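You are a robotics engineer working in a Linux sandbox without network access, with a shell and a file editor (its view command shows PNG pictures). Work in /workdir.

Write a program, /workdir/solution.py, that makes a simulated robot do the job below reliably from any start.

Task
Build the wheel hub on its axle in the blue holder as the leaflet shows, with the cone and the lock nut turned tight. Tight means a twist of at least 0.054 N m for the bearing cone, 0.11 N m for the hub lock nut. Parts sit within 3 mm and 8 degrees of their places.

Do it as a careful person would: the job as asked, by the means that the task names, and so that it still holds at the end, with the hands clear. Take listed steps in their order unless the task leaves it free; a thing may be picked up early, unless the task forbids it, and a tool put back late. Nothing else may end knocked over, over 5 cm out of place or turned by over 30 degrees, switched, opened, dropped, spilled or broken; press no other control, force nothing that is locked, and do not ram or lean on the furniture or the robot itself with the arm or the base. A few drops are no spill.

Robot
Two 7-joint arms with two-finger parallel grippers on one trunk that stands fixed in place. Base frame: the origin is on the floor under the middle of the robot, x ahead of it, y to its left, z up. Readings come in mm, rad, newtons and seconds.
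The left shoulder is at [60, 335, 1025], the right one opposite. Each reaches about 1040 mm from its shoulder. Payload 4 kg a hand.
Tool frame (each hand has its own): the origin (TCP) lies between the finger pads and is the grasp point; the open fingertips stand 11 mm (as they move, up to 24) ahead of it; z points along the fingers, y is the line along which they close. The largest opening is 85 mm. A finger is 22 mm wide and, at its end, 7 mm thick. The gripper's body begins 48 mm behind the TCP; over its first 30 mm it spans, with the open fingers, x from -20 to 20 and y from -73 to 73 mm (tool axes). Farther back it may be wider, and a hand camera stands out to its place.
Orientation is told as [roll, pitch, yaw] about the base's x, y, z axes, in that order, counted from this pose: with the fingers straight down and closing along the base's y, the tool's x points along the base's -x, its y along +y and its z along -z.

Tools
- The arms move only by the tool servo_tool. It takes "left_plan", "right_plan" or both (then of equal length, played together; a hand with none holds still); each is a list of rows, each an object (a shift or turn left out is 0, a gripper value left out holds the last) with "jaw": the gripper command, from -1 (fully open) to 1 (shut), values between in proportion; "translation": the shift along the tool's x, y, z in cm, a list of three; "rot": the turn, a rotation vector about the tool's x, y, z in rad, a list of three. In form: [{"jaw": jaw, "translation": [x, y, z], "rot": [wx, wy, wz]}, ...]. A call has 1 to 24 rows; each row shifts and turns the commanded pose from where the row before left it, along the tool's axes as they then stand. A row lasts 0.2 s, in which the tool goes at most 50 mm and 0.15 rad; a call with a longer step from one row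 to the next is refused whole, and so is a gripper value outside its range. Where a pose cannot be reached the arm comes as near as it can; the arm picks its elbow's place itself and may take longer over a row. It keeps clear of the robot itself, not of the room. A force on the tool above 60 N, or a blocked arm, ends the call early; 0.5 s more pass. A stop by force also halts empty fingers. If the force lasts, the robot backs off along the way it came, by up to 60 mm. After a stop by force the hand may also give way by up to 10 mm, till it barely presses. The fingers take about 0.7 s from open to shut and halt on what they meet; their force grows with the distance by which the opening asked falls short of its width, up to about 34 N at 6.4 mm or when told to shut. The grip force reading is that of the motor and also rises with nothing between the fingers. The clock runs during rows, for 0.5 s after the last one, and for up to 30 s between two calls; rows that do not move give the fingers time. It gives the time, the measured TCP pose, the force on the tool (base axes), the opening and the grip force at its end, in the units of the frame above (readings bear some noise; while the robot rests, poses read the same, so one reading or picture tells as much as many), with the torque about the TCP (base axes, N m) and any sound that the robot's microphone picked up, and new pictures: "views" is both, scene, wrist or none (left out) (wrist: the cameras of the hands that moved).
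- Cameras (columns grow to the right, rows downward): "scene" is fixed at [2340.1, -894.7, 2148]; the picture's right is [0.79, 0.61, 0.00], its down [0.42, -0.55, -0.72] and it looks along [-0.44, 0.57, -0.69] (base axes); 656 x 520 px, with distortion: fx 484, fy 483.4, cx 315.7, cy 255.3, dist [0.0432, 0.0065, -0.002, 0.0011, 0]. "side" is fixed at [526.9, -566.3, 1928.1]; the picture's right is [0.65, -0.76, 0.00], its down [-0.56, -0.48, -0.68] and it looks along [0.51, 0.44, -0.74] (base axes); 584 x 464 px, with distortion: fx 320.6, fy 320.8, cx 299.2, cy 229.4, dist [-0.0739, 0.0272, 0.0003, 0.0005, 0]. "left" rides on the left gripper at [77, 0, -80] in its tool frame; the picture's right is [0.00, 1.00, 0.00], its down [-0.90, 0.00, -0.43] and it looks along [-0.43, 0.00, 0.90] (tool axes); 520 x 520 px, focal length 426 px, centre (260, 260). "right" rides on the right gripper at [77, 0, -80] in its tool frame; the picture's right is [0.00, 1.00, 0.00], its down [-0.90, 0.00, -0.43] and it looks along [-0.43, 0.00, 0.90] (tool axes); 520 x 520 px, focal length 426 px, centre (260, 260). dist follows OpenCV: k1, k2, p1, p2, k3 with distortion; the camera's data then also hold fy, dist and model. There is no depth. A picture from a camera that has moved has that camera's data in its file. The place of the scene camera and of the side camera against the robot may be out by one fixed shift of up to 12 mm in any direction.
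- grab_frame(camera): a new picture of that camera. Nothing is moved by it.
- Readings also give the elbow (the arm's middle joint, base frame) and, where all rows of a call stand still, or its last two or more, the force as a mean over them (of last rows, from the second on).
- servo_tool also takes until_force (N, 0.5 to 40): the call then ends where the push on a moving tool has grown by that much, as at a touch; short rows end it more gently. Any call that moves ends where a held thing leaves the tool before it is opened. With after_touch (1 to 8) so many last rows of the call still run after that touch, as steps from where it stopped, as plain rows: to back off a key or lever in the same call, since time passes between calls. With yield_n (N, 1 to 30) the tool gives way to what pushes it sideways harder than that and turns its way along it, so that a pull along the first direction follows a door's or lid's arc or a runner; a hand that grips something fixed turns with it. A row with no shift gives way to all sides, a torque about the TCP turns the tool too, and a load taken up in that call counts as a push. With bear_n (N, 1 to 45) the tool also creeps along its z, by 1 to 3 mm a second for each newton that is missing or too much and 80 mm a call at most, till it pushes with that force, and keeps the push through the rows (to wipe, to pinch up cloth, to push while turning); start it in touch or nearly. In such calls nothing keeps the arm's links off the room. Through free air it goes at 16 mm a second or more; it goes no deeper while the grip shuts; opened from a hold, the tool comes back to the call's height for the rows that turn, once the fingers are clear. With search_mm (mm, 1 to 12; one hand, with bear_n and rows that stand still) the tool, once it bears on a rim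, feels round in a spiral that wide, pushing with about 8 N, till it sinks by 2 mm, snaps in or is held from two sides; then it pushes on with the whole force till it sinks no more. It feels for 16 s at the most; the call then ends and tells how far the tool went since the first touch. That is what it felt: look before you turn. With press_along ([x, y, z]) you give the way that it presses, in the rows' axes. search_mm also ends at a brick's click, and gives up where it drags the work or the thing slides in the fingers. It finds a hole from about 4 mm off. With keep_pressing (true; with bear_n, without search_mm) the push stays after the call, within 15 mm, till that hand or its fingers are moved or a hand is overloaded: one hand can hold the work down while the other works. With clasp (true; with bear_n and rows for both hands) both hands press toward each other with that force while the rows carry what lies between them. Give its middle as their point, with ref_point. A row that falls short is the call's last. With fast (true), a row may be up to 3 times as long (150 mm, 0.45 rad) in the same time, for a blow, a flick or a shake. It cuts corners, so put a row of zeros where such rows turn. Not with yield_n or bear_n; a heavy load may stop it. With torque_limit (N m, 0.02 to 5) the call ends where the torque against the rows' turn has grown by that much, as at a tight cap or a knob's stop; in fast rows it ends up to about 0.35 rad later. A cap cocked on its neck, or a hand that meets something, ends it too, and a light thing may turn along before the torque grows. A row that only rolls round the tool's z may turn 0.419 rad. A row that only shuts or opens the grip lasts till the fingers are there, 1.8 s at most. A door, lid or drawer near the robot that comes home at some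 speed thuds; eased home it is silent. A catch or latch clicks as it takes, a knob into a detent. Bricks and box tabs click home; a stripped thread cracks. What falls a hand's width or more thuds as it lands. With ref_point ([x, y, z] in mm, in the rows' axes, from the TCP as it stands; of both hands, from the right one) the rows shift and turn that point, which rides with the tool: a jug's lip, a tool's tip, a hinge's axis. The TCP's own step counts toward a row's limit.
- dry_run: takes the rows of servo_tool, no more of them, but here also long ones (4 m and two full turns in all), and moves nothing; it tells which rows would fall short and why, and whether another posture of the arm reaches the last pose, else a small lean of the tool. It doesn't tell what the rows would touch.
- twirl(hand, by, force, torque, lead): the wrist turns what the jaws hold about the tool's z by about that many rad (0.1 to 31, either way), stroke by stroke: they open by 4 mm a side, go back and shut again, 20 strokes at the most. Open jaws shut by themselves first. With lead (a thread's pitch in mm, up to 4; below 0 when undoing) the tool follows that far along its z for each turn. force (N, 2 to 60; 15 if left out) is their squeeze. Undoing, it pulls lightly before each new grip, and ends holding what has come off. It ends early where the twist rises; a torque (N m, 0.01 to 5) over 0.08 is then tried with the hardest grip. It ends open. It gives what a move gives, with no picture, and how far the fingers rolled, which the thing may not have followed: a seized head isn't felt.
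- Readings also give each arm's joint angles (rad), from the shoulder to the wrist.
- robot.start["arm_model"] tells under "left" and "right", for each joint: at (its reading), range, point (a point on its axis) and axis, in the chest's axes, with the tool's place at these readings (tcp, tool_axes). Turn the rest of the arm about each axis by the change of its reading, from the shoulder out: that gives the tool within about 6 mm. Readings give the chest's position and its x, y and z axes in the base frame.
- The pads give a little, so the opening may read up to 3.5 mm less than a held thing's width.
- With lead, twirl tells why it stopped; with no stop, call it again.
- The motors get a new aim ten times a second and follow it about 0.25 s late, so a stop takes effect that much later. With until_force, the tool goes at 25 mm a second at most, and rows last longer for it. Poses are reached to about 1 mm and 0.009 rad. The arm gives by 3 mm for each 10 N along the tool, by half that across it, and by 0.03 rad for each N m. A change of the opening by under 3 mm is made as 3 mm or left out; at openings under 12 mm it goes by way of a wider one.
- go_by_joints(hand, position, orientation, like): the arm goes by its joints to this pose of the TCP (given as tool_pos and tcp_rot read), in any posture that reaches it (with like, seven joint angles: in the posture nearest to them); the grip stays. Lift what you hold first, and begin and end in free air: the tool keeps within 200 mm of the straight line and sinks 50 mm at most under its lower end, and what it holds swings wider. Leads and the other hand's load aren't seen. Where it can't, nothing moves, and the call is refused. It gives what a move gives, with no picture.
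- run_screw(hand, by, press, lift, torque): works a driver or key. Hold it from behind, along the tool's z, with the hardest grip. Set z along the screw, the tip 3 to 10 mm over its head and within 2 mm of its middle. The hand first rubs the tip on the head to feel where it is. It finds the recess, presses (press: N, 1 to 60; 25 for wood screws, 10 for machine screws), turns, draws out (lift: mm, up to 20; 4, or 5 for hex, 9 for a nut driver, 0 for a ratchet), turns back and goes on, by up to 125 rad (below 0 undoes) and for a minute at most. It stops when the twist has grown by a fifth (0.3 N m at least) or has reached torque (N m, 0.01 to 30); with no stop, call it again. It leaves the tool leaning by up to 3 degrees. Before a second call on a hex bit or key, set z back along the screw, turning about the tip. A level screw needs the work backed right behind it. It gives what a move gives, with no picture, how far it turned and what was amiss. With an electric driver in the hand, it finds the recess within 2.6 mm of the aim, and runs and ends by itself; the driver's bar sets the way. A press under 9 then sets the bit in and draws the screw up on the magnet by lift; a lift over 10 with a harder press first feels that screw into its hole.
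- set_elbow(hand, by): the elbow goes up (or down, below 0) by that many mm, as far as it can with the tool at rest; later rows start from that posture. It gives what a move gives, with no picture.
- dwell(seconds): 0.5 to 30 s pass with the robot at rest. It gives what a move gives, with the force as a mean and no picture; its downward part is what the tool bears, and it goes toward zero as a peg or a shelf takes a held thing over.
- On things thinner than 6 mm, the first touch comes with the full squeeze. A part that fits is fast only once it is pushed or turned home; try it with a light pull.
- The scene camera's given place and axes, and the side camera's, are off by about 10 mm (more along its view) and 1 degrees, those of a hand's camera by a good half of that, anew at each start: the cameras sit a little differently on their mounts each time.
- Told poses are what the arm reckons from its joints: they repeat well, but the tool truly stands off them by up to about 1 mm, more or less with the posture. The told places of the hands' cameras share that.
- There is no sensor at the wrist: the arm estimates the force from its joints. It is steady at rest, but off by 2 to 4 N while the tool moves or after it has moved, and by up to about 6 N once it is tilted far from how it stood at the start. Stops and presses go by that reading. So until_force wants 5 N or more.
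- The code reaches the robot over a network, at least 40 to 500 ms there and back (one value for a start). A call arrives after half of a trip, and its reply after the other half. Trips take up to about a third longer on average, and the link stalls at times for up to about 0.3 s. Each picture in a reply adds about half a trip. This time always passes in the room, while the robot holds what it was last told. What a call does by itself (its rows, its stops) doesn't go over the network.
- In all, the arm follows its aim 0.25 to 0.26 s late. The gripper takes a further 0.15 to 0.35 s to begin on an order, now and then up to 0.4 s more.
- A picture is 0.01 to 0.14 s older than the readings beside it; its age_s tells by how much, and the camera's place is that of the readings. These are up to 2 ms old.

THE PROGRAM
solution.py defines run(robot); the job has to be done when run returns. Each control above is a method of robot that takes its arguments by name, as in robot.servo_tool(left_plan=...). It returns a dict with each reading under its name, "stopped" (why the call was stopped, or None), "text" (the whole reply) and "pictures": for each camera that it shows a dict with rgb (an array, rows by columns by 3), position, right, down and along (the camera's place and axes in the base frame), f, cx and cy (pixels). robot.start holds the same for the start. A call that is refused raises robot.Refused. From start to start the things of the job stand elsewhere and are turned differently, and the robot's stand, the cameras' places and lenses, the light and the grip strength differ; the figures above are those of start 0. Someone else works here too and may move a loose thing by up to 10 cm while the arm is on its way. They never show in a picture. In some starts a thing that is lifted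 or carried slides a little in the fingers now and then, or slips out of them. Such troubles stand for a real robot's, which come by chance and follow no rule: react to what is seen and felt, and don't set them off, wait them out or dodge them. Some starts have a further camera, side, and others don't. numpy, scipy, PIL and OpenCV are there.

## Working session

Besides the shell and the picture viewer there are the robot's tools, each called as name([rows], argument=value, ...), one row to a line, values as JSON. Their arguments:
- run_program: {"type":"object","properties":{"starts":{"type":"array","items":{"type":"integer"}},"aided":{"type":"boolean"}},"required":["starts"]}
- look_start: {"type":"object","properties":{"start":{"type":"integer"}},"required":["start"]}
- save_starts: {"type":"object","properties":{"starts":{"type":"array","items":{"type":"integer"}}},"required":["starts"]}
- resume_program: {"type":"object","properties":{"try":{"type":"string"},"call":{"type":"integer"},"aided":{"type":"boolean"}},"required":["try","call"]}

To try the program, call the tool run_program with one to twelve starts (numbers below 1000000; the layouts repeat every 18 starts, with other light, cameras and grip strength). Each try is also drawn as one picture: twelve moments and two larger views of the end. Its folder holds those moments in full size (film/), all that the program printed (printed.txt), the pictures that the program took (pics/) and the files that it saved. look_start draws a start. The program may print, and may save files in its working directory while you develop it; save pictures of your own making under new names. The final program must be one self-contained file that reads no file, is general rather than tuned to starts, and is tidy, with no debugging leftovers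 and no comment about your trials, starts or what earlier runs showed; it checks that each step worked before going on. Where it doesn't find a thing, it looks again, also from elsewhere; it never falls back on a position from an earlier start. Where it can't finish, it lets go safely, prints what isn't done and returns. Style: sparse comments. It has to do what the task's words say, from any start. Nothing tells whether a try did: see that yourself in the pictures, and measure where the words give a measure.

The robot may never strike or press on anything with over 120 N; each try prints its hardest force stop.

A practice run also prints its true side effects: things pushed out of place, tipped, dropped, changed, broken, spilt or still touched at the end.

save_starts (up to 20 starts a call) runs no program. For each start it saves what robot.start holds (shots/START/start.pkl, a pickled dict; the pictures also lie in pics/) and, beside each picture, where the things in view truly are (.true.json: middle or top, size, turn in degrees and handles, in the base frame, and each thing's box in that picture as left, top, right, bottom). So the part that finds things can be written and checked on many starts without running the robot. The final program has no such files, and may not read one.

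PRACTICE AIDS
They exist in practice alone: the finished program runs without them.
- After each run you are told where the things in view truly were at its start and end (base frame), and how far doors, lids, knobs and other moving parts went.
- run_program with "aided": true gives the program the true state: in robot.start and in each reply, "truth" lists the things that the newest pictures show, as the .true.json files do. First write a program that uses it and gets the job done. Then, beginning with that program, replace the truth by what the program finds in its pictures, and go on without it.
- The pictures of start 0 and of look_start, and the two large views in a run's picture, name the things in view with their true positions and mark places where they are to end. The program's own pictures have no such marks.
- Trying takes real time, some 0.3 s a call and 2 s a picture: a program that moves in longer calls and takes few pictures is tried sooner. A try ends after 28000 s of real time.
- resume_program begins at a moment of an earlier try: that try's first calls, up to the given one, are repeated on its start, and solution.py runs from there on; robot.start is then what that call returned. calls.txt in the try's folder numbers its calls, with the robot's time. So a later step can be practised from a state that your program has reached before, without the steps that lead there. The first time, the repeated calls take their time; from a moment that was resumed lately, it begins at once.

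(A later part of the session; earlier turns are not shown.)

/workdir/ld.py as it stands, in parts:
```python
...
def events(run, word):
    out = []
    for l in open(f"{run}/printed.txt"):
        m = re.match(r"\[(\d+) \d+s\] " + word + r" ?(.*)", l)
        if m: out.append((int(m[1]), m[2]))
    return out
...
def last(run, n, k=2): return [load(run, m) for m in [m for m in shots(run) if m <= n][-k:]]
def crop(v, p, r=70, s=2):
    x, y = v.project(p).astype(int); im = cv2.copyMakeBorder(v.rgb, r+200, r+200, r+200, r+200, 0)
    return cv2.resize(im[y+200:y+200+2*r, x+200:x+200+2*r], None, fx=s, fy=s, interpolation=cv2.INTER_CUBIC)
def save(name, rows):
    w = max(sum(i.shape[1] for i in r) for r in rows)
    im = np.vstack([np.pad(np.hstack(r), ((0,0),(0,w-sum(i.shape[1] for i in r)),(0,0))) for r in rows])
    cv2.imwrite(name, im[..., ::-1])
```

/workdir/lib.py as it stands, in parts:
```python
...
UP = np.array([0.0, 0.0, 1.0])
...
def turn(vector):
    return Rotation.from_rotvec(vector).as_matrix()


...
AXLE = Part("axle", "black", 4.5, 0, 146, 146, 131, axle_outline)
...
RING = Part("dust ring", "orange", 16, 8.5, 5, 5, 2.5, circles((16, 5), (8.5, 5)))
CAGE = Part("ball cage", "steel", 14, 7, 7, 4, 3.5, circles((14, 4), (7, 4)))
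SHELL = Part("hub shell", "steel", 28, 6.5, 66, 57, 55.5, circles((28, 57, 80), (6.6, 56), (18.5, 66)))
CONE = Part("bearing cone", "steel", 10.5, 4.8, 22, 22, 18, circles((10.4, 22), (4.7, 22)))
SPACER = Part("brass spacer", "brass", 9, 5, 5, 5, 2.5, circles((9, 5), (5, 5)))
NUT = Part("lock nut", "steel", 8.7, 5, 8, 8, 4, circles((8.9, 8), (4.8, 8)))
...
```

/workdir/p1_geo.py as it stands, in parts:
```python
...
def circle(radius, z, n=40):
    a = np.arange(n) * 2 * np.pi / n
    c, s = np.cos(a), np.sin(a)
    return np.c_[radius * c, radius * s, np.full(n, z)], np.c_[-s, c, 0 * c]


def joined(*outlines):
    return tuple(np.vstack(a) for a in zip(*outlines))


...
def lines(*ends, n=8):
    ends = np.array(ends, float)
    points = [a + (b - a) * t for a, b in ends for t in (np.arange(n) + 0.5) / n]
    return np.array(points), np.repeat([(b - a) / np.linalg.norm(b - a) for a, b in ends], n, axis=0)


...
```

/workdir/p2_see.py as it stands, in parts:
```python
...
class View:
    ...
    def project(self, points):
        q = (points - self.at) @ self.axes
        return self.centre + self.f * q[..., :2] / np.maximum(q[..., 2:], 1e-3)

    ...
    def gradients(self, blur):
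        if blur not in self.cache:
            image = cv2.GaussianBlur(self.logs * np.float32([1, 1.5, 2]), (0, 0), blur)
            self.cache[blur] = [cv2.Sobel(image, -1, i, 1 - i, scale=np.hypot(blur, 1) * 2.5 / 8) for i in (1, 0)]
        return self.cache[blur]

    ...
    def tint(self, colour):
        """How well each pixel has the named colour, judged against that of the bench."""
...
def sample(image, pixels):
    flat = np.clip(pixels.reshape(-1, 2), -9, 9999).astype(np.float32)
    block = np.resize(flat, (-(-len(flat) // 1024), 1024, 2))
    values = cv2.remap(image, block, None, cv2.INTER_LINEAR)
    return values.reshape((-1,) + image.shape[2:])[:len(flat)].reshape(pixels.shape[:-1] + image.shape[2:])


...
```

View /workdir/v/o.png

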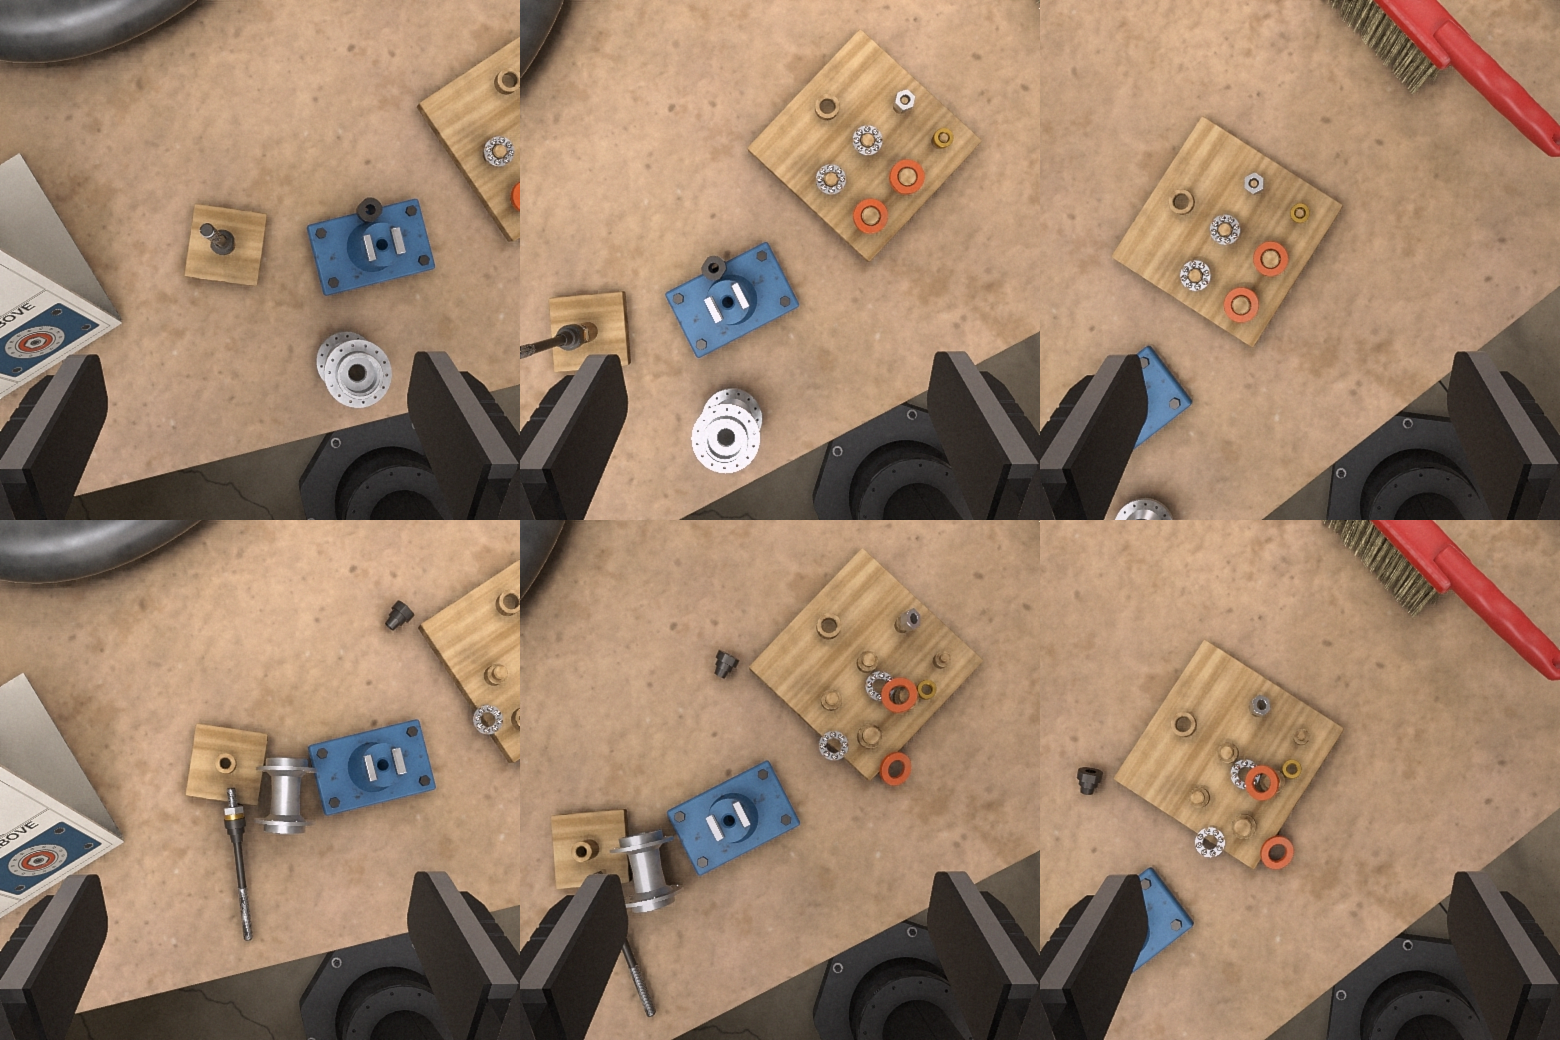

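```bash
cd /workdir && cp p2_see.py old/p2_v24.py && cp p4_job.py old/p4_v24.py && cp p3_arm.py old/p3_v24.py && cp p1_geo.py old/p1_v24.py && cat > s1.py <<'E'
from ld import *

def unit(v):
    return v / (np.linalg.norm(v, axis=-1, keepdims=True) + 1e-9)

def strength(self, points, tangents, blur):
    pixels = self.project(points)
    t = unit(self.project(points + 0.2 * tangents) - pixels)
    gx, gy = (sample(g, pixels) for g in self.gradients(blur))
    across = np.linalg.norm(gx * t[..., 1:] - gy * t[..., :1], axis=-1)
    along = np.linalg.norm(gx * t[..., :1] + gy * t[..., 1:], axis=-1)
    s = np.maximum(across - along, 0)
    return s / (s + 0.3)
View.strength = strength

class Solid:
    """A turned part, made of cylinders (radius, bottom, top), with what shows of it from each direction."""

    def __init__(self, hole, *cylinders):
        self.height = max(c[2] for c in cylinders)
        self.hole, self.cylinders = hole, np.array(cylinders, float) - [0, self.height / 2, self.height / 2]
        self.rims, self.tangents = self.skin(0, 2.5)
        self.inside, self.around = self.skin(-1.2, 6)[0], self.skin(2.5, 5)[0]
        rays = [np.array([np.sin(a), 0, np.cos(a)]) for a in np.linspace(0, np.pi, 37)]
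        steps = np.arange(0.5, 60, 0.5)
        self.shown = np.array([self.misses(self.rims, steps[:, None] * ray, -0.3) for ray in rays])
        self.free = np.array([self.misses(self.around, np.r_[steps, -steps][:, None] * ray, 1.5) for ray in rays])

    def skin(self, grown, spacing):
        rims = [(r + grown, z) for r, low, high in self.cylinders for z in (low - grown, high + grown)]
        rims += [(self.hole - grown, s * (self.height / 2 + min(grown, 0))) for s in (-1, 1) if self.hole]
        sides = [lines(((0, s * (r + grown), low), (0, s * (r + grown), high)), n=int((high - low) / spacing) + 1)
                 for r, low, high in self.cylinders for s in (-1, 1)]
        return joined(*sides, *[circle(r, z, int(min(r, 14) * 6 / spacing) + 2) for r, z in rims])

    def misses(self, points, offsets, grown):
        x, y, z = np.moveaxis(points[:, None] + offsets, -1, 0)
        r = np.hypot(x, y)
        hits = [(r < radius + grown) & (z > low - grown) & (z < high + grown) for radius, low, high in self.cylinders]
        return ~(np.any(hits, 0) & (r >= self.hole - grown)).any(1)

    def score(self, view, colour, middles, axes, blur, parts=False):
        toward = unit(view.at - middles)
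        side = unit(np.cross(axes, toward))
        frames = np.stack([np.cross(side, axes), side, axes], 1)
        polar = np.round(np.arccos(np.clip((axes * toward).sum(1), -1, 1)) * 36 / np.pi).astype(int)
        def mean(values, weights): return (values * weights).sum(1) / (weights.sum(1) + 1e-6)
        inside, around, rims = (middles[:, None] + p @ frames for p in (self.inside, self.around, self.rims))
        shade = sample(view.tint(colour), view.project(inside)).mean(1) - mean(sample(view.tint(colour), view.project(around)), self.free[polar])
        if not blur: return shade
        edge = mean(view.strength(rims, self.tangents @ frames, blur), self.shown[polar])
        return (shade, edge) if parts else shade + 2 * edge

SOLIDS = {"dust ring": (Solid(8.5, (16, 0, 5)), "orange"),
          "ball cage": (Solid(7, (14, 2.5, 4.5)), "steel"),
          "brass spacer": (Solid(5, (9, 0, 5)), "brass"),
          "lock nut": (Solid(4.8, (9.1, 0, 8)), "steel"),
          "bearing cone": (Solid(4.7, (6.2, 0, 8), (8.25, 8, 13.5), (10.5, 13.5, 22)), "steel"),
          "hub shell": (Solid(6.5, (19, 0, 9), (28, 9, 12), (13.5, 12, 54), (28, 54, 57), (19, 57, 66)), "steel"),
          "axle": (Solid(0, (4.3, 0, 17), (9.2, 17, 28.5), (10.5, 28.5, 37), (8.25, 37, 42.5), (6.2, 42.5, 50.5), (4.3, 50.5, 146)), "steel")}
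S = SOLIDS["ball cage"][0]; 

def fit_pose(views, solid, colour, guess, spread, seed=0):
    rng = np.random.default_rng(seed)
    def score(m, a, blur): return np.mean([solid.score(v, colour, m, a, blur) for v in views], 0)
    middles = guess + rng.uniform(-1, 1, (4000, 3)) * spread
    axes = unit(rng.normal(size=(4000, 3)))
    best = np.argsort(-score(middles, axes, 0))[:12]
    middles, axes = middles[best], axes[best]
    for size in np.geomspace(3, 0.2, 14):
        noise = rng.normal(size=(2, 12, 40, 3)) * size; noise[:, :, 0] = 0
        m, a = middles[:, None] + noise[0], unit(axes[:, None] + noise[1] / max(solid.height / 2, solid.cylinders[:, 0].max()))
        s = score(m.reshape(-1, 3), a.reshape(-1, 3), 1.8 if size > 0.6 else 1.0).reshape(12, 40)
        i = np.arange(12), s.argmax(1)
        middles, axes, s = m[i], a[i], s[i]
    k = s.argmax()
    return middles[k], axes[k], s[k], np.sort(s)[::-1]

def draw(v, solid, m, a, r=75, s=1.3):
    toward = unit(v.at - m); side = unit(np.cross(a, toward)); fr = np.stack([np.cross(side, a), side, a])
    polar = int(round(np.arccos(a @ toward) * 36 / np.pi))
    im = crop(v, m, r, s); c = v.project(m).astype(int)
    for p in v.project(m + solid.rims[solid.shown[polar]] @ fr):
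        cv2.circle(im, tuple((((p - c + r + 0.5) * s - 0.5) * 4).astype(int).tolist()), 3, (0, 255, 0), -1, shift=2)
    return im

def drops(runs):
    for run in runs:
        for n, txt in events(run, "DROP"):
            name = txt.split("|")[0].strip(); x = np.array(re.findall(r"[-\d.]+", txt.split("|")[1]), float)
            yield run, n, name, x[:3], x[3]
RUNS = [f"runs/025_start{s}" for s in (200, 201, 203, 205, 206)]
if __name__ == "__main__":
    import time
    rows = []
    for run, n, name, c, tilt in drops(RUNS):
        vs = last(run, n, 3); solid, colour = SOLIDS[name]; t = time.time()
        m, a, s, al = fit_pose(vs[:2], solid, colour, c + [3, -2, 2], np.array([8, 8, 10]))
        pr = np.mean([solid.score(v, colour, m[None], a[None], 1.0, True) for v in vs[:2]], 0).ravel()
        print(run[-3:], f"{name:13s}", m - c, tilt, round(np.degrees(np.arccos(a[2]))), pr, al[:6], round(time.time() - t, 1))
        rows.append(draw(vs[0], solid, m, a, *((150, 0.65) if name in ("axle", "hub shell") else (75, 1.3))))
    save("v/o.png", [rows[i:i + 8] for i in range(0, len(rows), 8)])
E
python3 s1.py
```

```text
200 bearing cone  [-1.12 -0.32 -0.83] 73.0 71 [0.53 0.52] [1.57 1.23 1.22 1.2  1.2  1.19] 0.6
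200 hub shell     [-0.94 -0.62 -0.82] 90.0 91 [0.61 0.3 ] [1.21 1.21 1.21 1.21 1.21 1.21] 1.5
200 lock nut      [-0.41  0.03  0.1 ] 180.0 2 [0.87 0.6 ] [2.07 2.07 2.06 2.06 2.06 2.06] 0.3
200 ball cage     [ 0.43 -0.54 -2.48] 151.0 23 [0.72 0.58] [1.89 1.84 1.81 1.81 1.81 1.77] 0.4
200 dust ring     [-0.27 -0.43 -0.45] 24.0 155 [1.   0.68] [2.37 2.37 2.36 2.36 2.36 2.35] 0.4
200 ball cage     [-2.22  0.19 -1.75] 44.0 44 [0.61 0.44] [1.49 1.49 1.49 1.48 1.46 1.33] 0.3
200 dust ring     [-0.77 -0.52 -0.01] 0.0 172 [1.   0.71] [2.42 2.42 2.42 2.41 2.41 2.41] 0.4
201 bearing cone  [  1.62  -0.74 -14.04] 180.0 3 [0.75 0.47] [1.7  1.69 1.66 1.61 1.56 1.56] 0.6
201 lock nut      [ 1.82 -0.72  0.03] 180.0 8 [0.96 0.54] [2.05 2.05 2.04 2.04 2.04 2.04] 0.3
201 brass spacer  [ 1.04 -0.73 -0.12] 0.0 5 [1.   0.71] [2.41 2.41 2.41 2.41 2.41 2.41] 0.3
201 ball cage     [ 0.57 -0.75  1.38] 0.0 171 [0.88 0.57] [2.02 2.01 2.01 2.   2.   1.99] 0.3
201 dust ring     [ 0.6  -0.73 -0.87] 10.0 11 [1.   0.68] [2.37 2.37 2.37 2.37 2.36 2.36] 0.4
201 ball cage     [-0.34 -1.07 -1.  ] 44.0 47 [0.74 0.47] [1.69 1.68 1.68 1.52 1.52 1.51] 0.3
201 dust ring     [ 0.78 -1.59 -0.79] 34.0 34 [1.   0.66] [2.32 2.32 2.32 2.32 2.32 2.32] 0.4
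203 bearing cone  [-0.15 -1.68 -1.74] 73.0 163 [0.71 0.24] [1.2  1.2  1.2  1.18 1.17 1.15] 0.5
203 hub shell     [-1.11  0.28 -2.05] 90.0 93 [0.72 0.36] [1.44 1.44 1.43 1.43 1.42 1.3 ] 1.4
203 lock nut      [-1.84  0.4  -0.82] 30.0 147 [0.76 0.52] [1.79 1.78 1.78 1.78 1.78 1.77] 0.3
203 brass spacer  [-1.06  0.2   1.12] 180.0 5 [0.99 0.66] [2.3 2.3 2.3 2.3 2.3 2.3] 0.3
203 ball cage     [-2.72 -0.05 -1.27] 137.0 46 [0.77 0.49] [1.74 1.74 1.74 1.74 1.74 1.73] 0.3
203 dust ring     [-1.07 -0.23 -0.97] 24.0 24 [1.  0.7] [2.4  2.4  2.39 2.39 2.39 2.38] 0.4
203 ball cage     [-0.97  0.26 -0.35] 180.0 175 [0.92 0.56] [2.04 2.03 2.   1.99 1.98 1.97] 0.3
203 dust ring     [-1.42  0.12 -0.16] 18.0 165 [1.   0.69] [2.37 2.37 2.36 2.36 2.36 2.36] 0.4
203 axle          [-0.68 -0.03 -1.15] 94.0 93 [0.62 0.39] [1.39 1.34 1.24 1.19 1.15 1.11] 1.1
205 bearing cone  [ -0.94  -0.56 -12.98] 180.0 6 [0.79 0.5 ] [1.78 1.77 1.77 1.67 1.63 1.63] 0.5
205 hub shell     [-1.09 -0.4   1.47] 90.0 91 [0.62 0.31] [1.23 1.23 1.23 1.2  1.2  1.2 ] 1.4
205 lock nut      [-0.75 -0.52 -0.48] 90.0 87 [0.67 0.47] [1.61 1.6  1.6  1.6  1.6  1.6 ] 0.3
205 brass spacer  [-1.46 -0.68 -0.45] 180.0 174 [1.   0.68] [2.36 2.35 2.35 2.35 2.35 2.35] 0.3
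205 ball cage     [-1.71 -1.65 -1.25] 44.0 46 [0.71 0.43] [1.58 1.58 1.57 1.57 1.57 1.47] 0.4
205 dust ring     [-1.17 -0.46 -0.21] 37.0 144 [0.97 0.67] [2.31 2.31 2.31 2.31 2.31 2.3 ] 0.4
205 ball cage     [-1.57 -0.41 -1.54] 180.0 13 [0.77 0.49] [1.75 1.72 1.71 1.71 1.71 1.7 ] 0.3
205 dust ring     [-1.52  0.22  0.16] 16.0 165 [1.   0.65] [2.3  2.3  2.29 2.29 2.29 2.29] 0.4
206 bearing cone  [-0.16 -0.56  1.38] 0.0 7 [0.81 0.58] [1.97 1.97 1.97 1.96 1.95 1.92] 0.6
206 hub shell     [-0.34  0.62 -1.98] 90.0 92 [0.67 0.28] [1.23 1.23 1.23 1.22 1.21 1.21] 1.4
206 lock nut      [-0.05  1.57  0.08] 90.0 90 [0.55 0.44] [1.42 1.42 1.42 1.41 1.41 1.41] 0.2
206 brass spacer  [0.22 1.49 0.21] 0.0 7 [1.   0.68] [2.37 2.37 2.37 2.37 2.36 2.36] 0.2
206 ball cage     [ 1.06  1.52 -1.21] 35.0 37 [0.81 0.48] [1.77 1.77 1.76 1.76 1.75 1.75] 0.3
206 dust ring     [0.41 0.38 0.38] 0.0 169 [0.98 0.71] [2.4  2.4  2.4  2.4  2.4  2.39] 0.4
206 ball cage     [-0.28 -0.12 -1.15] 148.0 34 [0.82 0.53] [1.87 1.87 1.86 1.86 1.85 1.83] 0.3
206 dust ring     [-0.4   0.99  0.2 ] 37.0 144 [0.98 0.69] [2.37 2.37 2.36 2.36 2.36 2.36] 0.4
206 axle          [ 1.2   0.24 -2.34] 93.0 97 [0.3  0.34] [0.98 0.96 0.95 0.94 0.93 0.92] 1.2
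```

View /workdir/v/o.png

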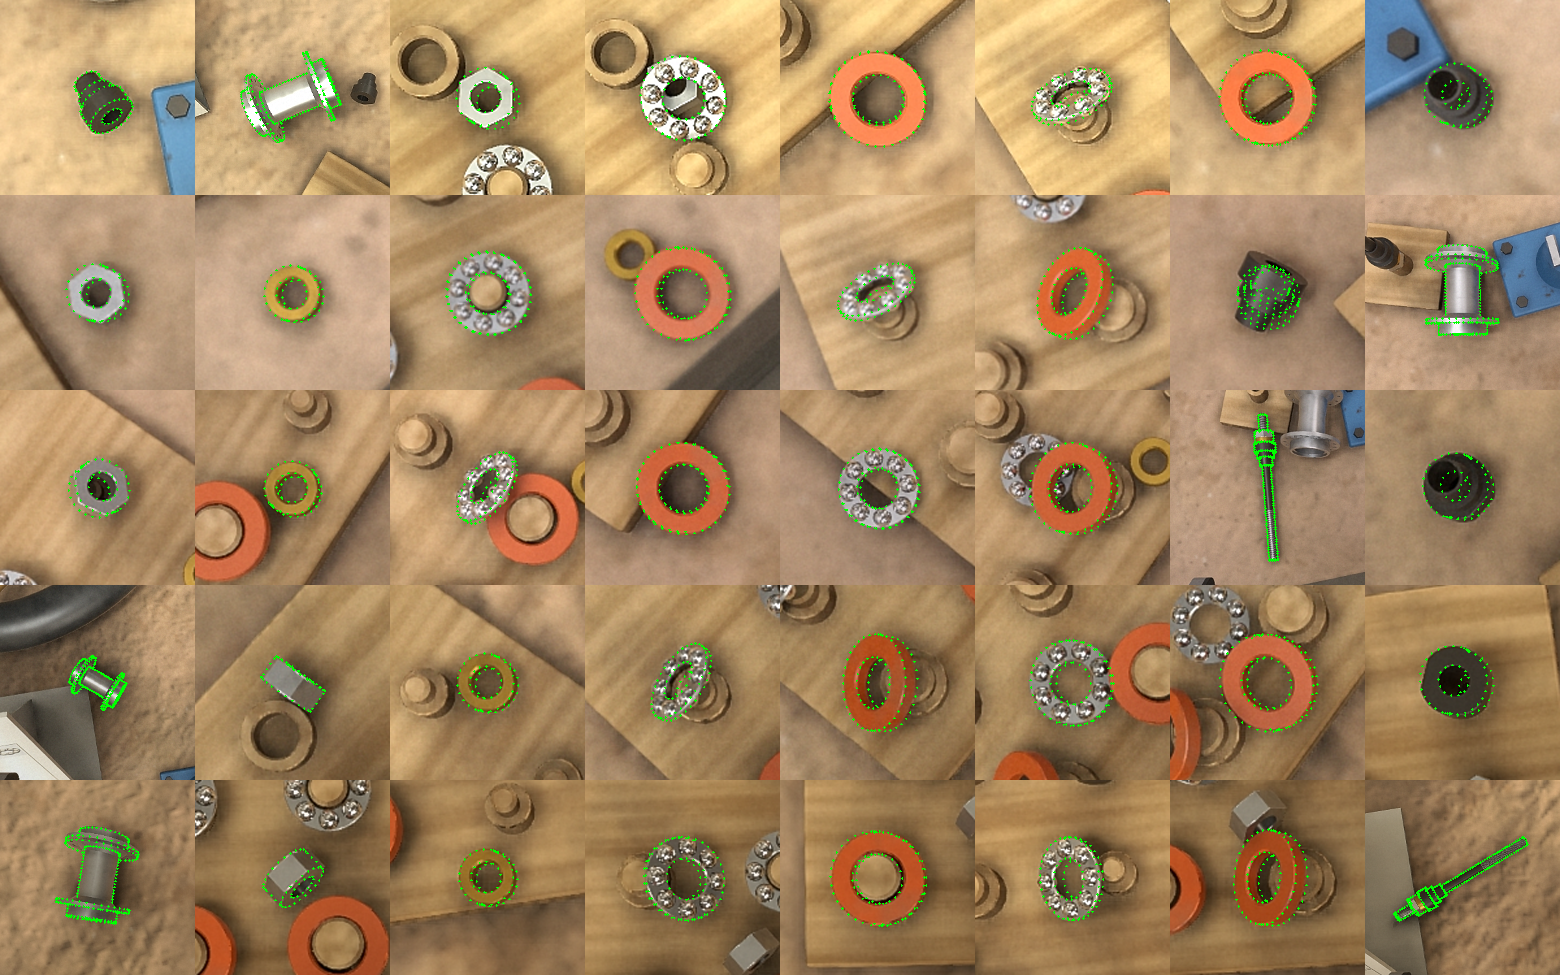

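```bash
cd /workdir && cat > s2.py <<'E'
from s1 import *
def depth(self, axes):
    r, low, high = self.cylinders.T
    up = axes[..., 2:]
    return (r * np.sqrt(np.maximum(1 - up ** 2, 0)) - np.minimum(low * up, high * up)).max(-1)
Solid.depth = depth
def fit_pose(views, solid, colour, guess, spread, floor, seed=0):
    rng = np.random.default_rng(seed)
    def score(m, a, blur):
        return np.mean([solid.score(v, colour, m, a, blur) for v in views], 0) - 0.1 * np.maximum(floor - 2 + solid.depth(a) - m[:, 2], 0)
    middles = guess + rng.uniform(-1, 1, (8000, 3)) * spread
    axes = unit(rng.normal(size=(8000, 3)))
    s = score(middles, axes, 0)
    for size, keep in zip(np.geomspace(3, 0.2, 16), np.geomspace(80, 3, 16).astype(int)):
        best = np.argsort(-s)[:keep]
        noise = rng.normal(size=(2, keep, 30, 3)) * size; noise[:, :, 0] = 0
        m, a = middles[best, None] + noise[0], unit(axes[best, None] + noise[1] / max(solid.height / 2, solid.cylinders[:, 0].max()))
        s = score(m.reshape(-1, 3), a.reshape(-1, 3), 1.8 if size > 0.6 else 1.0).reshape(keep, 30)
        i = np.arange(keep), s.argmax(1)
        middles, axes, s = m[i], a[i], s[i]
    k = s.argmax()
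    return middles[k], axes[k], s[k], np.sort(s)[::-1]
if __name__ == "__main__":
    import time
    rows = []
    for run, n, name, c, tilt in drops(RUNS):
        vs = last(run, n, 3); solid, colour = SOLIDS[name]; t = time.time()
        m, a, s, al = fit_pose(vs, solid, colour, c + [3, -2, 2], np.array([8, 8, 10]), vs[0].d["bench"])
        pr = np.mean([solid.score(v, colour, m[None], a[None], 1.0, True) for v in vs[:2]], 0).ravel()
        print(run[-3:], f"{name:13s}", m - c, tilt, round(np.degrees(np.arccos(a[2]))), pr, al[:6], round(time.time() - t, 1))
        if name == "bearing cone": rows.append([draw(v, solid, m, a, 50, 4) for v in vs])
    save("v/o.png", rows[:4])
E
python3 s2.py
```

```text
200 bearing cone  [-1.03 -0.44 -0.66] 73.0 74 [0.53 0.52] [1.55 1.55 1.55] 1.6
200 hub shell     [-0.87 -0.83 -1.25] 90.0 90 [0.63 0.28] [1.17 1.17 1.17] 3.9
200 lock nut      [-0.72 -0.04  0.4 ] 180.0 2 [0.87 0.6 ] [2.11 2.1  2.1 ] 0.7
200 ball cage     [ 0.59 -0.8  -2.06] 151.0 32 [0.66 0.6 ] [1.77 1.77 1.75] 0.9
200 dust ring     [-0.28 -0.44 -0.5 ] 24.0 156 [1.   0.68] [2.37 2.37 2.37] 1.0
200 ball cage     [-2.18  0.23 -1.91] 44.0 45 [0.63 0.43] [1.59 1.59 1.59] 0.9
200 dust ring     [-0.74 -0.36  0.56] 0.0 176 [1.   0.71] [2.38 2.38 2.38] 1.0
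201 bearing cone  [ 0.87 -0.87  0.79] 180.0 179 [0.73 0.42] [1.55 1.55 1.54] 1.5
201 lock nut      [ 1.43 -0.63  0.26] 180.0 1 [0.93 0.55] [2.08 2.08 2.07] 0.7
201 brass spacer  [ 0.96 -0.67  0.02] 0.0 3 [1.  0.7] [2.38 2.38 2.38] 0.7
201 ball cage     [ 0.75 -0.71 -1.4 ] 0.0 5 [0.85 0.58] [2.03 2.03 2.02] 0.9
201 dust ring     [ 0.35 -0.59 -0.08] 10.0 7 [1.   0.67] [2.33 2.33 2.33] 1.0
201 ball cage     [-0.44 -1.17 -1.21] 44.0 45 [0.75 0.48] [1.78 1.78 1.77] 0.9
201 dust ring     [ 0.68 -1.41 -0.37] 34.0 34 [1.   0.66] [2.32 2.32 2.31] 1.1
203 bearing cone  [-0.9  -0.33  0.66] 73.0 70 [0.63 0.43] [1.5  1.49 1.49] 1.6
203 hub shell     [-1.17  0.12  0.98] 90.0 92 [0.73 0.34] [1.37 1.37 1.37] 4.1
203 lock nut      [-1.92  0.41 -0.51] 30.0 148 [0.76 0.52] [1.82 1.82 1.82] 0.8
203 brass spacer  [-1.05  0.17  0.96] 180.0 177 [0.99 0.66] [2.32 2.32 2.32] 0.7
203 ball cage     [-2.65 -0.03 -0.82] 137.0 45 [0.78 0.49] [1.78 1.78 1.77] 0.9
203 dust ring     [-1.26 -0.15 -0.63] 24.0 24 [1.  0.7] [2.4  2.39 2.39] 1.0
203 ball cage     [-1.06  0.07 -1.1 ] 180.0 4 [0.87 0.58] [2.03 2.02 2.02] 0.9
203 dust ring     [-1.48 -0.07  0.08] 18.0 12 [1.   0.68] [2.33 2.32 2.32] 1.0
203 axle          [-1.15  0.07 -1.29] 94.0 94 [0.61 0.39] [1.4 1.4 1.4] 3.2
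205 bearing cone  [-1.87 -1.    0.3 ] 180.0 180 [0.7  0.46] [1.61 1.6  1.6 ] 1.5
205 hub shell     [-0.98 -0.18  1.53] 90.0 89 [0.62 0.31] [1.21 1.21 1.21] 4.2
205 lock nut      [-0.97 -0.21 -0.2 ] 90.0 90 [0.66 0.45] [1.44 1.44 1.43] 0.7
205 brass spacer  [-1.49 -0.75 -0.21] 180.0 174 [1.   0.68] [2.39 2.39 2.39] 0.7
205 ball cage     [-1.79 -1.69 -1.22] 44.0 46 [0.72 0.43] [1.66 1.66 1.65] 1.0
205 dust ring     [-1.09 -0.33 -0.55] 37.0 36 [0.96 0.67] [2.31 2.31 2.31] 1.0
205 ball cage     [-1.9  -0.27 -1.22] 180.0 5 [0.77 0.48] [1.84 1.83 1.81] 1.0
205 dust ring     [-1.2   0.18 -0.45] 16.0 16 [1.   0.65] [2.31 2.31 2.3 ] 1.0
206 bearing cone  [-0.9   0.19  0.87] 0.0 1 [0.76 0.6 ] [2.01 2.   2.  ] 1.6
206 hub shell     [-0.41  0.67 -0.76] 90.0 89 [0.67 0.28] [1.17 1.17 1.17] 4.0
206 lock nut      [-0.33  1.57  0.91] 90.0 90 [0.55 0.41] [1.31 1.3  1.3 ] 0.8
206 brass spacer  [0.03 1.54 0.44] 0.0 175 [1.   0.68] [2.38 2.38 2.37] 0.8
206 ball cage     [ 0.89  1.72 -0.93] 35.0 39 [0.75 0.49] [1.76 1.76 1.76] 1.0
206 dust ring     [0.38 0.27 1.61] 0.0 2 [0.99 0.69] [2.37 2.37 2.37] 1.1
206 ball cage     [-0.38 -0.05 -0.87] 148.0 34 [0.81 0.53] [1.89 1.89 1.88] 0.9
206 dust ring     [-0.5  1.1  0.4] 37.0 36 [0.99 0.69] [2.38 2.38 2.38] 1.0
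206 axle          [ 0.88  0.39 -1.3 ] 93.0 92 [0.31 0.33] [0.95 0.94 0.93] 3.2
```

View /workdir/v/o.png

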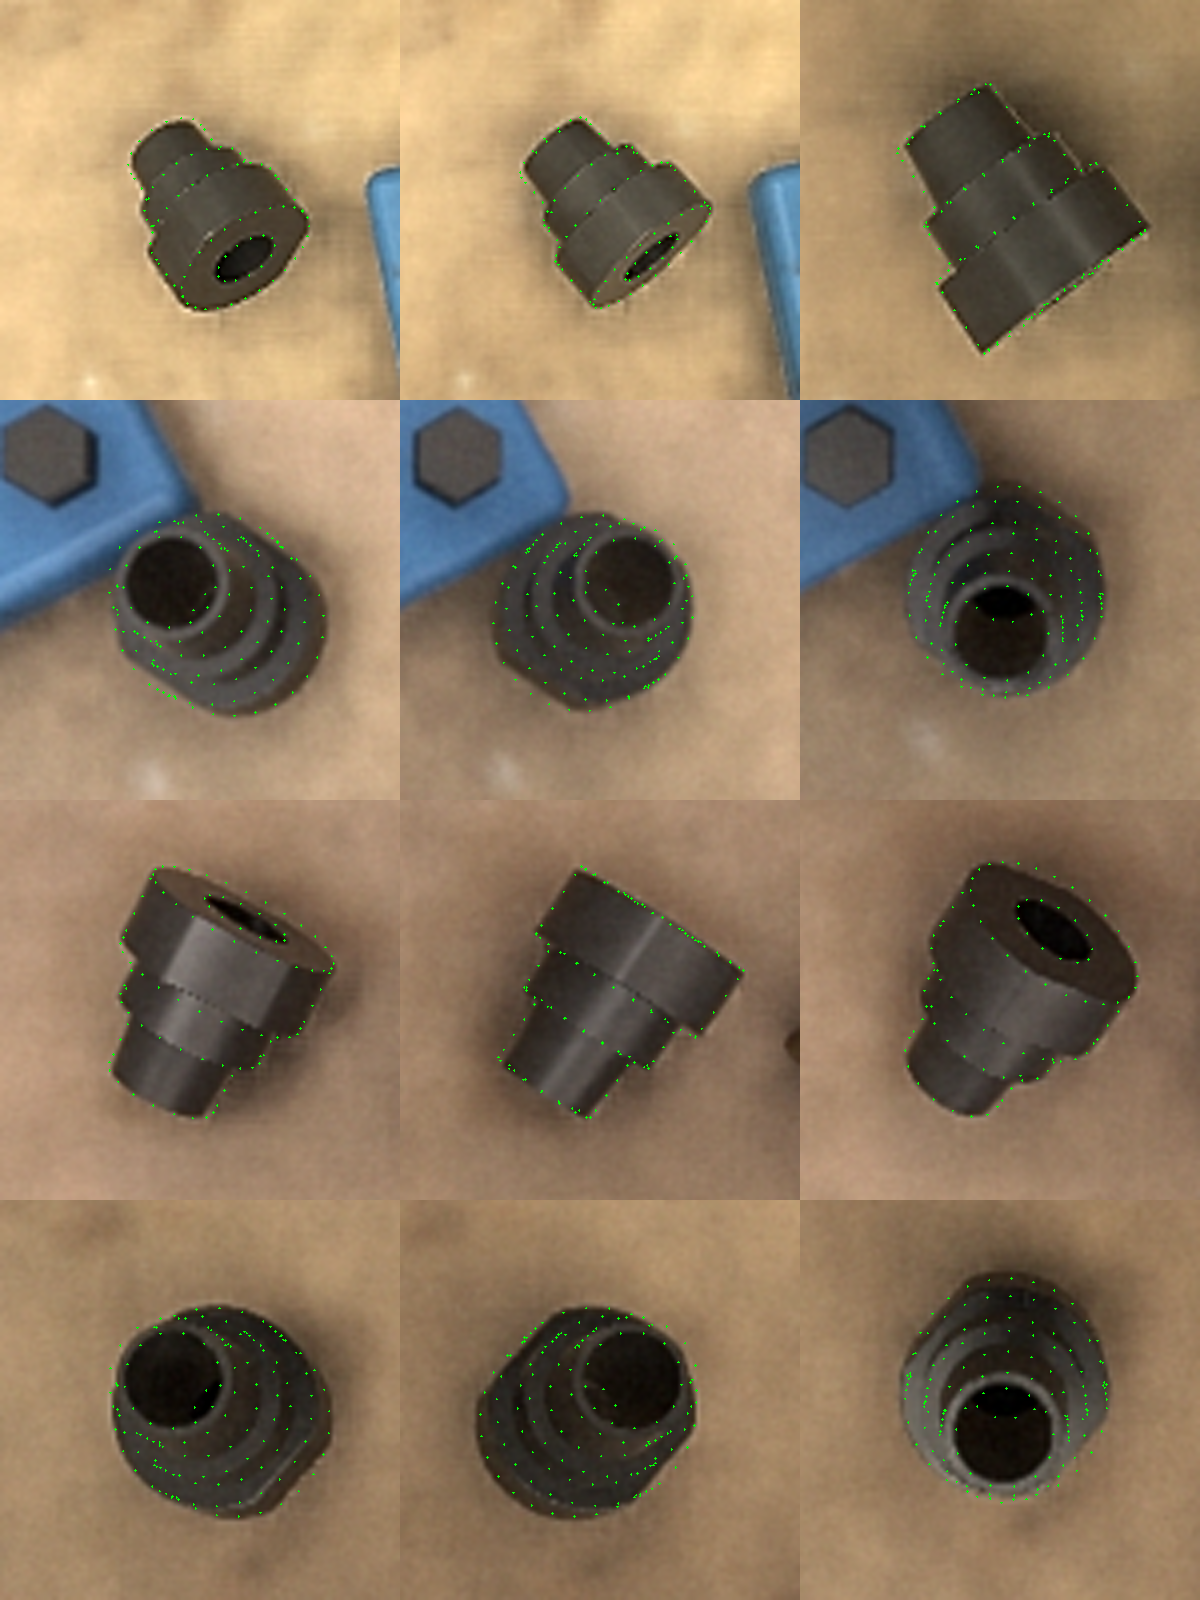

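```bash
cd /workdir && ls runs | tail -32 && grep -h "close\|hold \|  T " runs/024_start100/printed.txt | head -70
```

```text
021_start12
021_start13
021_start14
021_start15
021_start16
021_start17
021_start9
022_start3
023_start1
023_start12
023_start16
023_start5
024_start100
024_start101
024_start102
024_start103
024_start105
024_start107
024_start108
024_start110
024_start112
024_start114
024_start14
024_start5
025_start200
025_start201
025_start203
025_start205
025_start206
025_start210
025_start211
025_start213
[32 50s] close axle [643.52 253.93 756.16] [643.57 255.13 761.06]
[39 64s]    T hub axle [626.0, 94.0, 888.0] -90.0 0 [815.0, 961.0]
[39 64s] hold axle 0.478 0.03 [-2.48  0.48 -3.57] 8.8
[49 85s]    T hub axle [665.0, 80.0, 850.0] -91.0 0 [777.0, 923.0]
[56 97s] close dust ring [ 691.1  -119.62  768.56] [ 690.6  -119.32  769.06]
[67 119s]    T dust ring [628.0, 95.0, 946.0] -66.0 0 [944.0, 949.0]
[67 119s] hold dust ring 0.724 0.0 [ 1.19 -0.66 -1.2 ] 30.8
[78 145s]    T hub axle [664.0, 80.0, 850.0] -90.0 0 [777.0, 923.0]
[78 145s]    T dust ring [664.0, 81.0, 816.0] -66.0 0 [814.0, 819.0]
[85 157s] close ball cage [ 738.67 -104.22  767.41] [ 738.12 -103.42  769.06]
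[96 178s]    T ball cage [628.0, 96.0, 949.0] -62.0 0 [945.0, 952.0]
[96 178s] hold ball cage 0.489 0.0 [ 0.83 -0.19 -1.6 ] 27.6
[107 202s]    T ball cage [664.0, 80.0, 823.0] -68.0 3 [819.0, 827.0]
[114 214s] close hub shell [564.42   6.58 751.61] [563.77   5.73 751.06]
[123 233s]    T hub shell [626.0, 96.0, 979.0] -3.0 0 [946.0, 1012.0]
[123 233s] hold hub shell 0.479 -0.04 [ 0.84 -0.73  0.31] 54.8
[134 258s]    T hub shell [666.0, 79.0, 850.0] -4.0 2 [816.0, 884.0]
[134 258s]    T ball cage [665.0, 80.0, 823.0] -67.0 2 [819.0, 827.0]
[134 258s]    T dust ring [665.0, 80.0, 816.0] -65.0 0 [814.0, 819.0]
[142 271s] close ball cage [722.67 -56.57 768.76] [722.02 -56.42 769.06]
[153 292s]    T ball cage [627.0, 97.0, 944.0] -71.0 0 [940.0, 948.0]
[153 292s] hold ball cage 0.483 0.0 [ 1.1  -0.84 -1.61] 27.2
[164 313s]    T ball cage [665.0, 80.0, 876.0] -64.0 1 [872.0, 880.0]
[164 313s]    T hub shell [666.0, 80.0, 850.0] -4.0 1 [816.0, 883.0]
[164 313s]    T ball cage [664.0, 80.0, 823.0] -67.0 1 [819.0, 827.0]
[171 324s] close dust ring [675.18 -72.13 768.61] [674.68 -71.98 769.06]
[183 347s]    T dust ring [628.0, 97.0, 943.0] -61.0 0 [940.0, 946.0]
[183 347s] hold dust ring 0.723 0.0 [ 1.24 -0.53 -0.9 ] 31.6
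[196 370s]    T dust ring [667.0, 79.0, 883.0] -64.0 2 [879.0, 886.0]
[196 370s]    T ball cage [666.0, 79.0, 876.0] -64.0 2 [872.0, 880.0]
[196 370s]    T dust ring [665.0, 80.0, 817.0] -66.0 0 [814.0, 819.0]
[203 382s] close bearing cone [603.02 -83.77 750.61] [602.87 -83.47 751.06]
[214 403s]    T bearing cone [625.0, 98.0, 950.0] 141.0 2 [939.0, 962.0]
[214 403s] hold bearing cone 0.604 0.0 [ 0.   -0.01  3.05] 20.4
[224 419s]    T dust ring [667.0, 78.0, 883.0] -64.0 2 [880.0, 886.0]
[224 419s]    T ball cage [667.0, 79.0, 876.0] -64.0 2 [872.0, 880.0]
[224 419s]    T hub shell [667.0, 79.0, 850.0] -4.0 2 [816.0, 884.0]
[224 419s]    T bearing cone [625.0, 96.0, 951.0] 140.0 27 [936.0, 967.0]
[224 419s] hold bearing cone 0.55 0.24 [-4.87  1.67 -7.68] 20.4
[234 435s]    T bearing cone [631.0, 94.0, 960.0] 142.0 13 [947.0, 974.0]
[234 435s] hold bearing cone 0.671 0.12 [ 2.23 -0.94  3.59] 20.4
[241 447s]    T bearing cone [628.0, 96.0, 956.0] 142.0 5 [944.0, 968.0]
[241 447s] hold bearing cone 0.669 0.0 [ 0.14 -0.06  0.3 ] 20.4
[250 462s]    T dust ring [668.0, 78.0, 883.0] -64.0 2 [880.0, 886.0]
[250 462s]    T bearing cone [628.0, 95.0, 956.0] 143.0 5 [944.0, 968.0]
[250 462s] hold bearing cone 0.696 0.04 [ 1.07 -0.29  1.34] 20.4
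[264 492s]    T dust ring [667.0, 79.0, 883.0] -64.0 1 [880.0, 886.0]
[264 492s]    T ball cage [667.0, 79.0, 876.0] -64.0 1 [872.0, 880.0]
[264 492s]    T hub shell [666.0, 79.0, 850.0] -4.0 1 [816.0, 883.0]
[264 492s]    T ball cage [665.0, 80.0, 823.0] -67.0 1 [819.0, 827.0]
[264 492s]    T bearing cone [665.0, 80.0, 891.0] 143.0 2 [879.0, 902.0]
[297 700s]    T dust ring [665.0, 80.0, 883.0] -68.0 1 [880.0, 886.0]
[297 700s]    T bearing cone [665.0, 80.0, 883.0] -32.0 0 [872.0, 894.0]
[302 709s]    T dried mud crumb [953.0, -426.0, 753.0] 55.0 0 [750.0, 756.0]
[304 712s] close brass spacer [ 707.23 -167.1   767.16] [ 706.03 -166.4   769.06]
[312 728s]    T brass spacer [629.0, 95.0, 945.0] -57.0 0 [943.0, 948.0]
[312 728s]    T hub parts board [739.0, -103.0, 762.0] -71.0 0 [750.0, 774.0]
[312 728s] hold brass spacer 0.791 0.0 [ 0.9  -0.92 -2.56] 18.0
[321 748s]    T brass spacer [665.0, 80.0, 897.0] -65.0 0 [894.0, 899.0]
[326 757s]    T dried mud crumb [978.0, -423.0, 753.0] 68.0 0 [750.0, 756.0]
[326 757s]    T dried mud crumb [957.0, -460.0, 753.0] -56.0 0 [750.0, 756.0]
[328 760s] close lock nut [ 754.17 -151.17  769.31] [ 753.67 -150.87  769.06]
[335 775s]    T hub lock nut [630.0, 95.0, 947.0] -53.0 0 [943.0, 952.0]
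[335 775s] hold lock nut 0.496 0.0 [ 1.24 -0.53  0.44] 16.8
[345 794s]    T dust ring [664.0, 80.0, 883.0] -68.0 1 [880.0, 886.0]
[345 794s]    T ball cage [665.0, 80.0, 876.0] -68.0 0 [873.0, 880.0]
[345 794s]    T hub shell [665.0, 80.0, 850.0] -8.0 0 [816.0, 883.0]
[345 794s]    T ball cage [664.0, 80.0, 823.0] -71.0 0 [820.0, 827.0]
[345 794s]    T dust ring [664.0, 80.0, 816.0] -70.0 0 [814.0, 819.0]
[345 794s]    T brass spacer [664.0, 80.0, 897.0] -64.0 0 [894.0, 899.0]
```

```bash
cd /workdir && cat > s3.py <<'E'
from s2 import *
import sys
PARTS = {p.name: p for p in (AXLE, RING, CAGE, SHELL, CONE, SPACER, NUT)}
TN = {"axle": "hub axle", "lock nut": "hub lock nut"}
SOLIDS["bearing cone"] = (Solid(4.7, (5.9, 0, 8), (8.25, 8, 13.5), (10.4, 13.5, 22)), "steel")
def climb(score, middles, axes, shift, swing):
    rng = np.random.default_rng(0)
    s = score(middles, axes, 0)
    for size, keep in zip(np.geomspace(3, 0.2, 16), np.geomspace(80, 3, 16).astype(int)):
        best = np.argsort(-s)[:keep]
        noise = rng.normal(size=(2, keep, 30, 3)) * size; noise[:, :, 0] = 0
        m, a = middles[best, None] + noise[0] @ shift, unit(axes[best, None] + noise[1] @ swing)
        s = score(m.reshape(-1, 3), a.reshape(-1, 3), 1.8 if size > 0.6 else 1.0).reshape(keep, 30)
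        i = np.arange(keep), s.argmax(1)
        middles, axes, s = m[i], a[i], s[i]
    k = s.argmax()
    return middles[k], axes[k], s[k]
def hold(v, part, foot, axis):
    solid, colour = SOLIDS[part.name]
    rng = np.random.default_rng(0)
    T = v.tool_axes; axis = T @ axis; pinch = v.tcp + T @ foot + axis * part.grip
    plane = T.T * [[1], [0], [1]]
    arm = part.height / 2 - part.grip
    def score(p, a, blur):
        return solid.score(v, colour, p + a * arm, a, blur) - 0.3 * np.linalg.norm(a - axis, axis=1) - 0.012 * np.linalg.norm(p - pinch, axis=1) - 0.1 * np.maximum(np.abs((p - v.tcp) @ T[:, 1]) - 1.5, 0)
    p, a, s = climb(score, pinch + rng.normal(size=(3000, 3)) @ plane * 4, unit(axis + rng.normal(size=(3000, 3)) @ plane * 0.5), T.T * [[1], [0.3], [1]], plane / max(part.radius, part.height / 2))
    return p + a * arm, a, s
if __name__ == "__main__":
    res = {}
    for run in sorted(glob.glob("runs/024_*")):
        if not glob.glob(run + "/printed.txt"): continue
        for n, txt in events(run, "hold"):
            v = last(run, n, 1)[0]; d = v.d; part = PARTS[d["held"]]
            m, a, s = hold(v, part, d["foot"], d["part_axes"][:, 2])
            x = np.array(re.findall(r"-?\d+\.?\d*", txt), float)
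            ax = v.tool_axes @ turn([0, x[1], 0]) @ d["part_axes"][:, 2]
            pinch = v.tcp + v.tool_axes @ (d["foot"] + d["part_axes"][:, 2] * part.grip)
            old = pinch + x[2:5] + ax * (part.height / 2 - part.grip)
            t = [t for t in d["truth"] if t["name"] == TN.get(part.name, part.name) and np.linalg.norm(t["centre"] - m) < 15]
            if not t: continue
            t = t[0]; R = turn(np.arctan2(*v.tool_axes[1::-1, 1]) * UP)
            tl = lambda a: np.degrees(np.arccos(a[2]))
            r = np.r_[(m - t["centre"]) @ R, tl(a) - t["tilt"], (old - t["centre"]) @ R, tl(ax) - t["tilt"], s]
            res.setdefault(part.name, []).append(r)
            if abs(r[3]) > 5 or abs(r[7]) > 5 or np.abs(r[:3]).max() > 3: print(run[-3:], n, part.name, t["tilt"], r)
    for k, r in res.items(): print(k, len(r), "\n ", np.mean(r, 0), "\n ", np.std(r, 0), np.min(r, 0)[-1])
E
python3 s3.py
```

```text
Traceback (most recent call last):
  File "/workdir/s3.py", line 33, in <module>
    v = last(run, n, 1)[0]; d = v.d; part = PARTS[d["held"]]
                                            ~~~~~^^^^^^^^^^^
KeyError: None
```

```bash
cd /workdir && sed -i 's/v = last(run, n, 1)\[0\]; d = v.d; part/v = last(run, n, 1)[0]; d = v.d\n            if not d["held"]: print("?", run, n); continue\n            part/' s3.py && sed -i 's/continue\n            part/continue\n            part/' s3.py && python3 s3.py
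```

```text
? runs/024_start100 17Traceback (most recent call last):
  File "/workdir/s3.py", line 41, in <module>
    t = [t for t in d["truth"] if t["name"] == TN.get(part.name, part.name) and np.linalg.norm(t["centre"] - m) < 15]
                    ~^^^^^^^^^
KeyError: 'truth'
```

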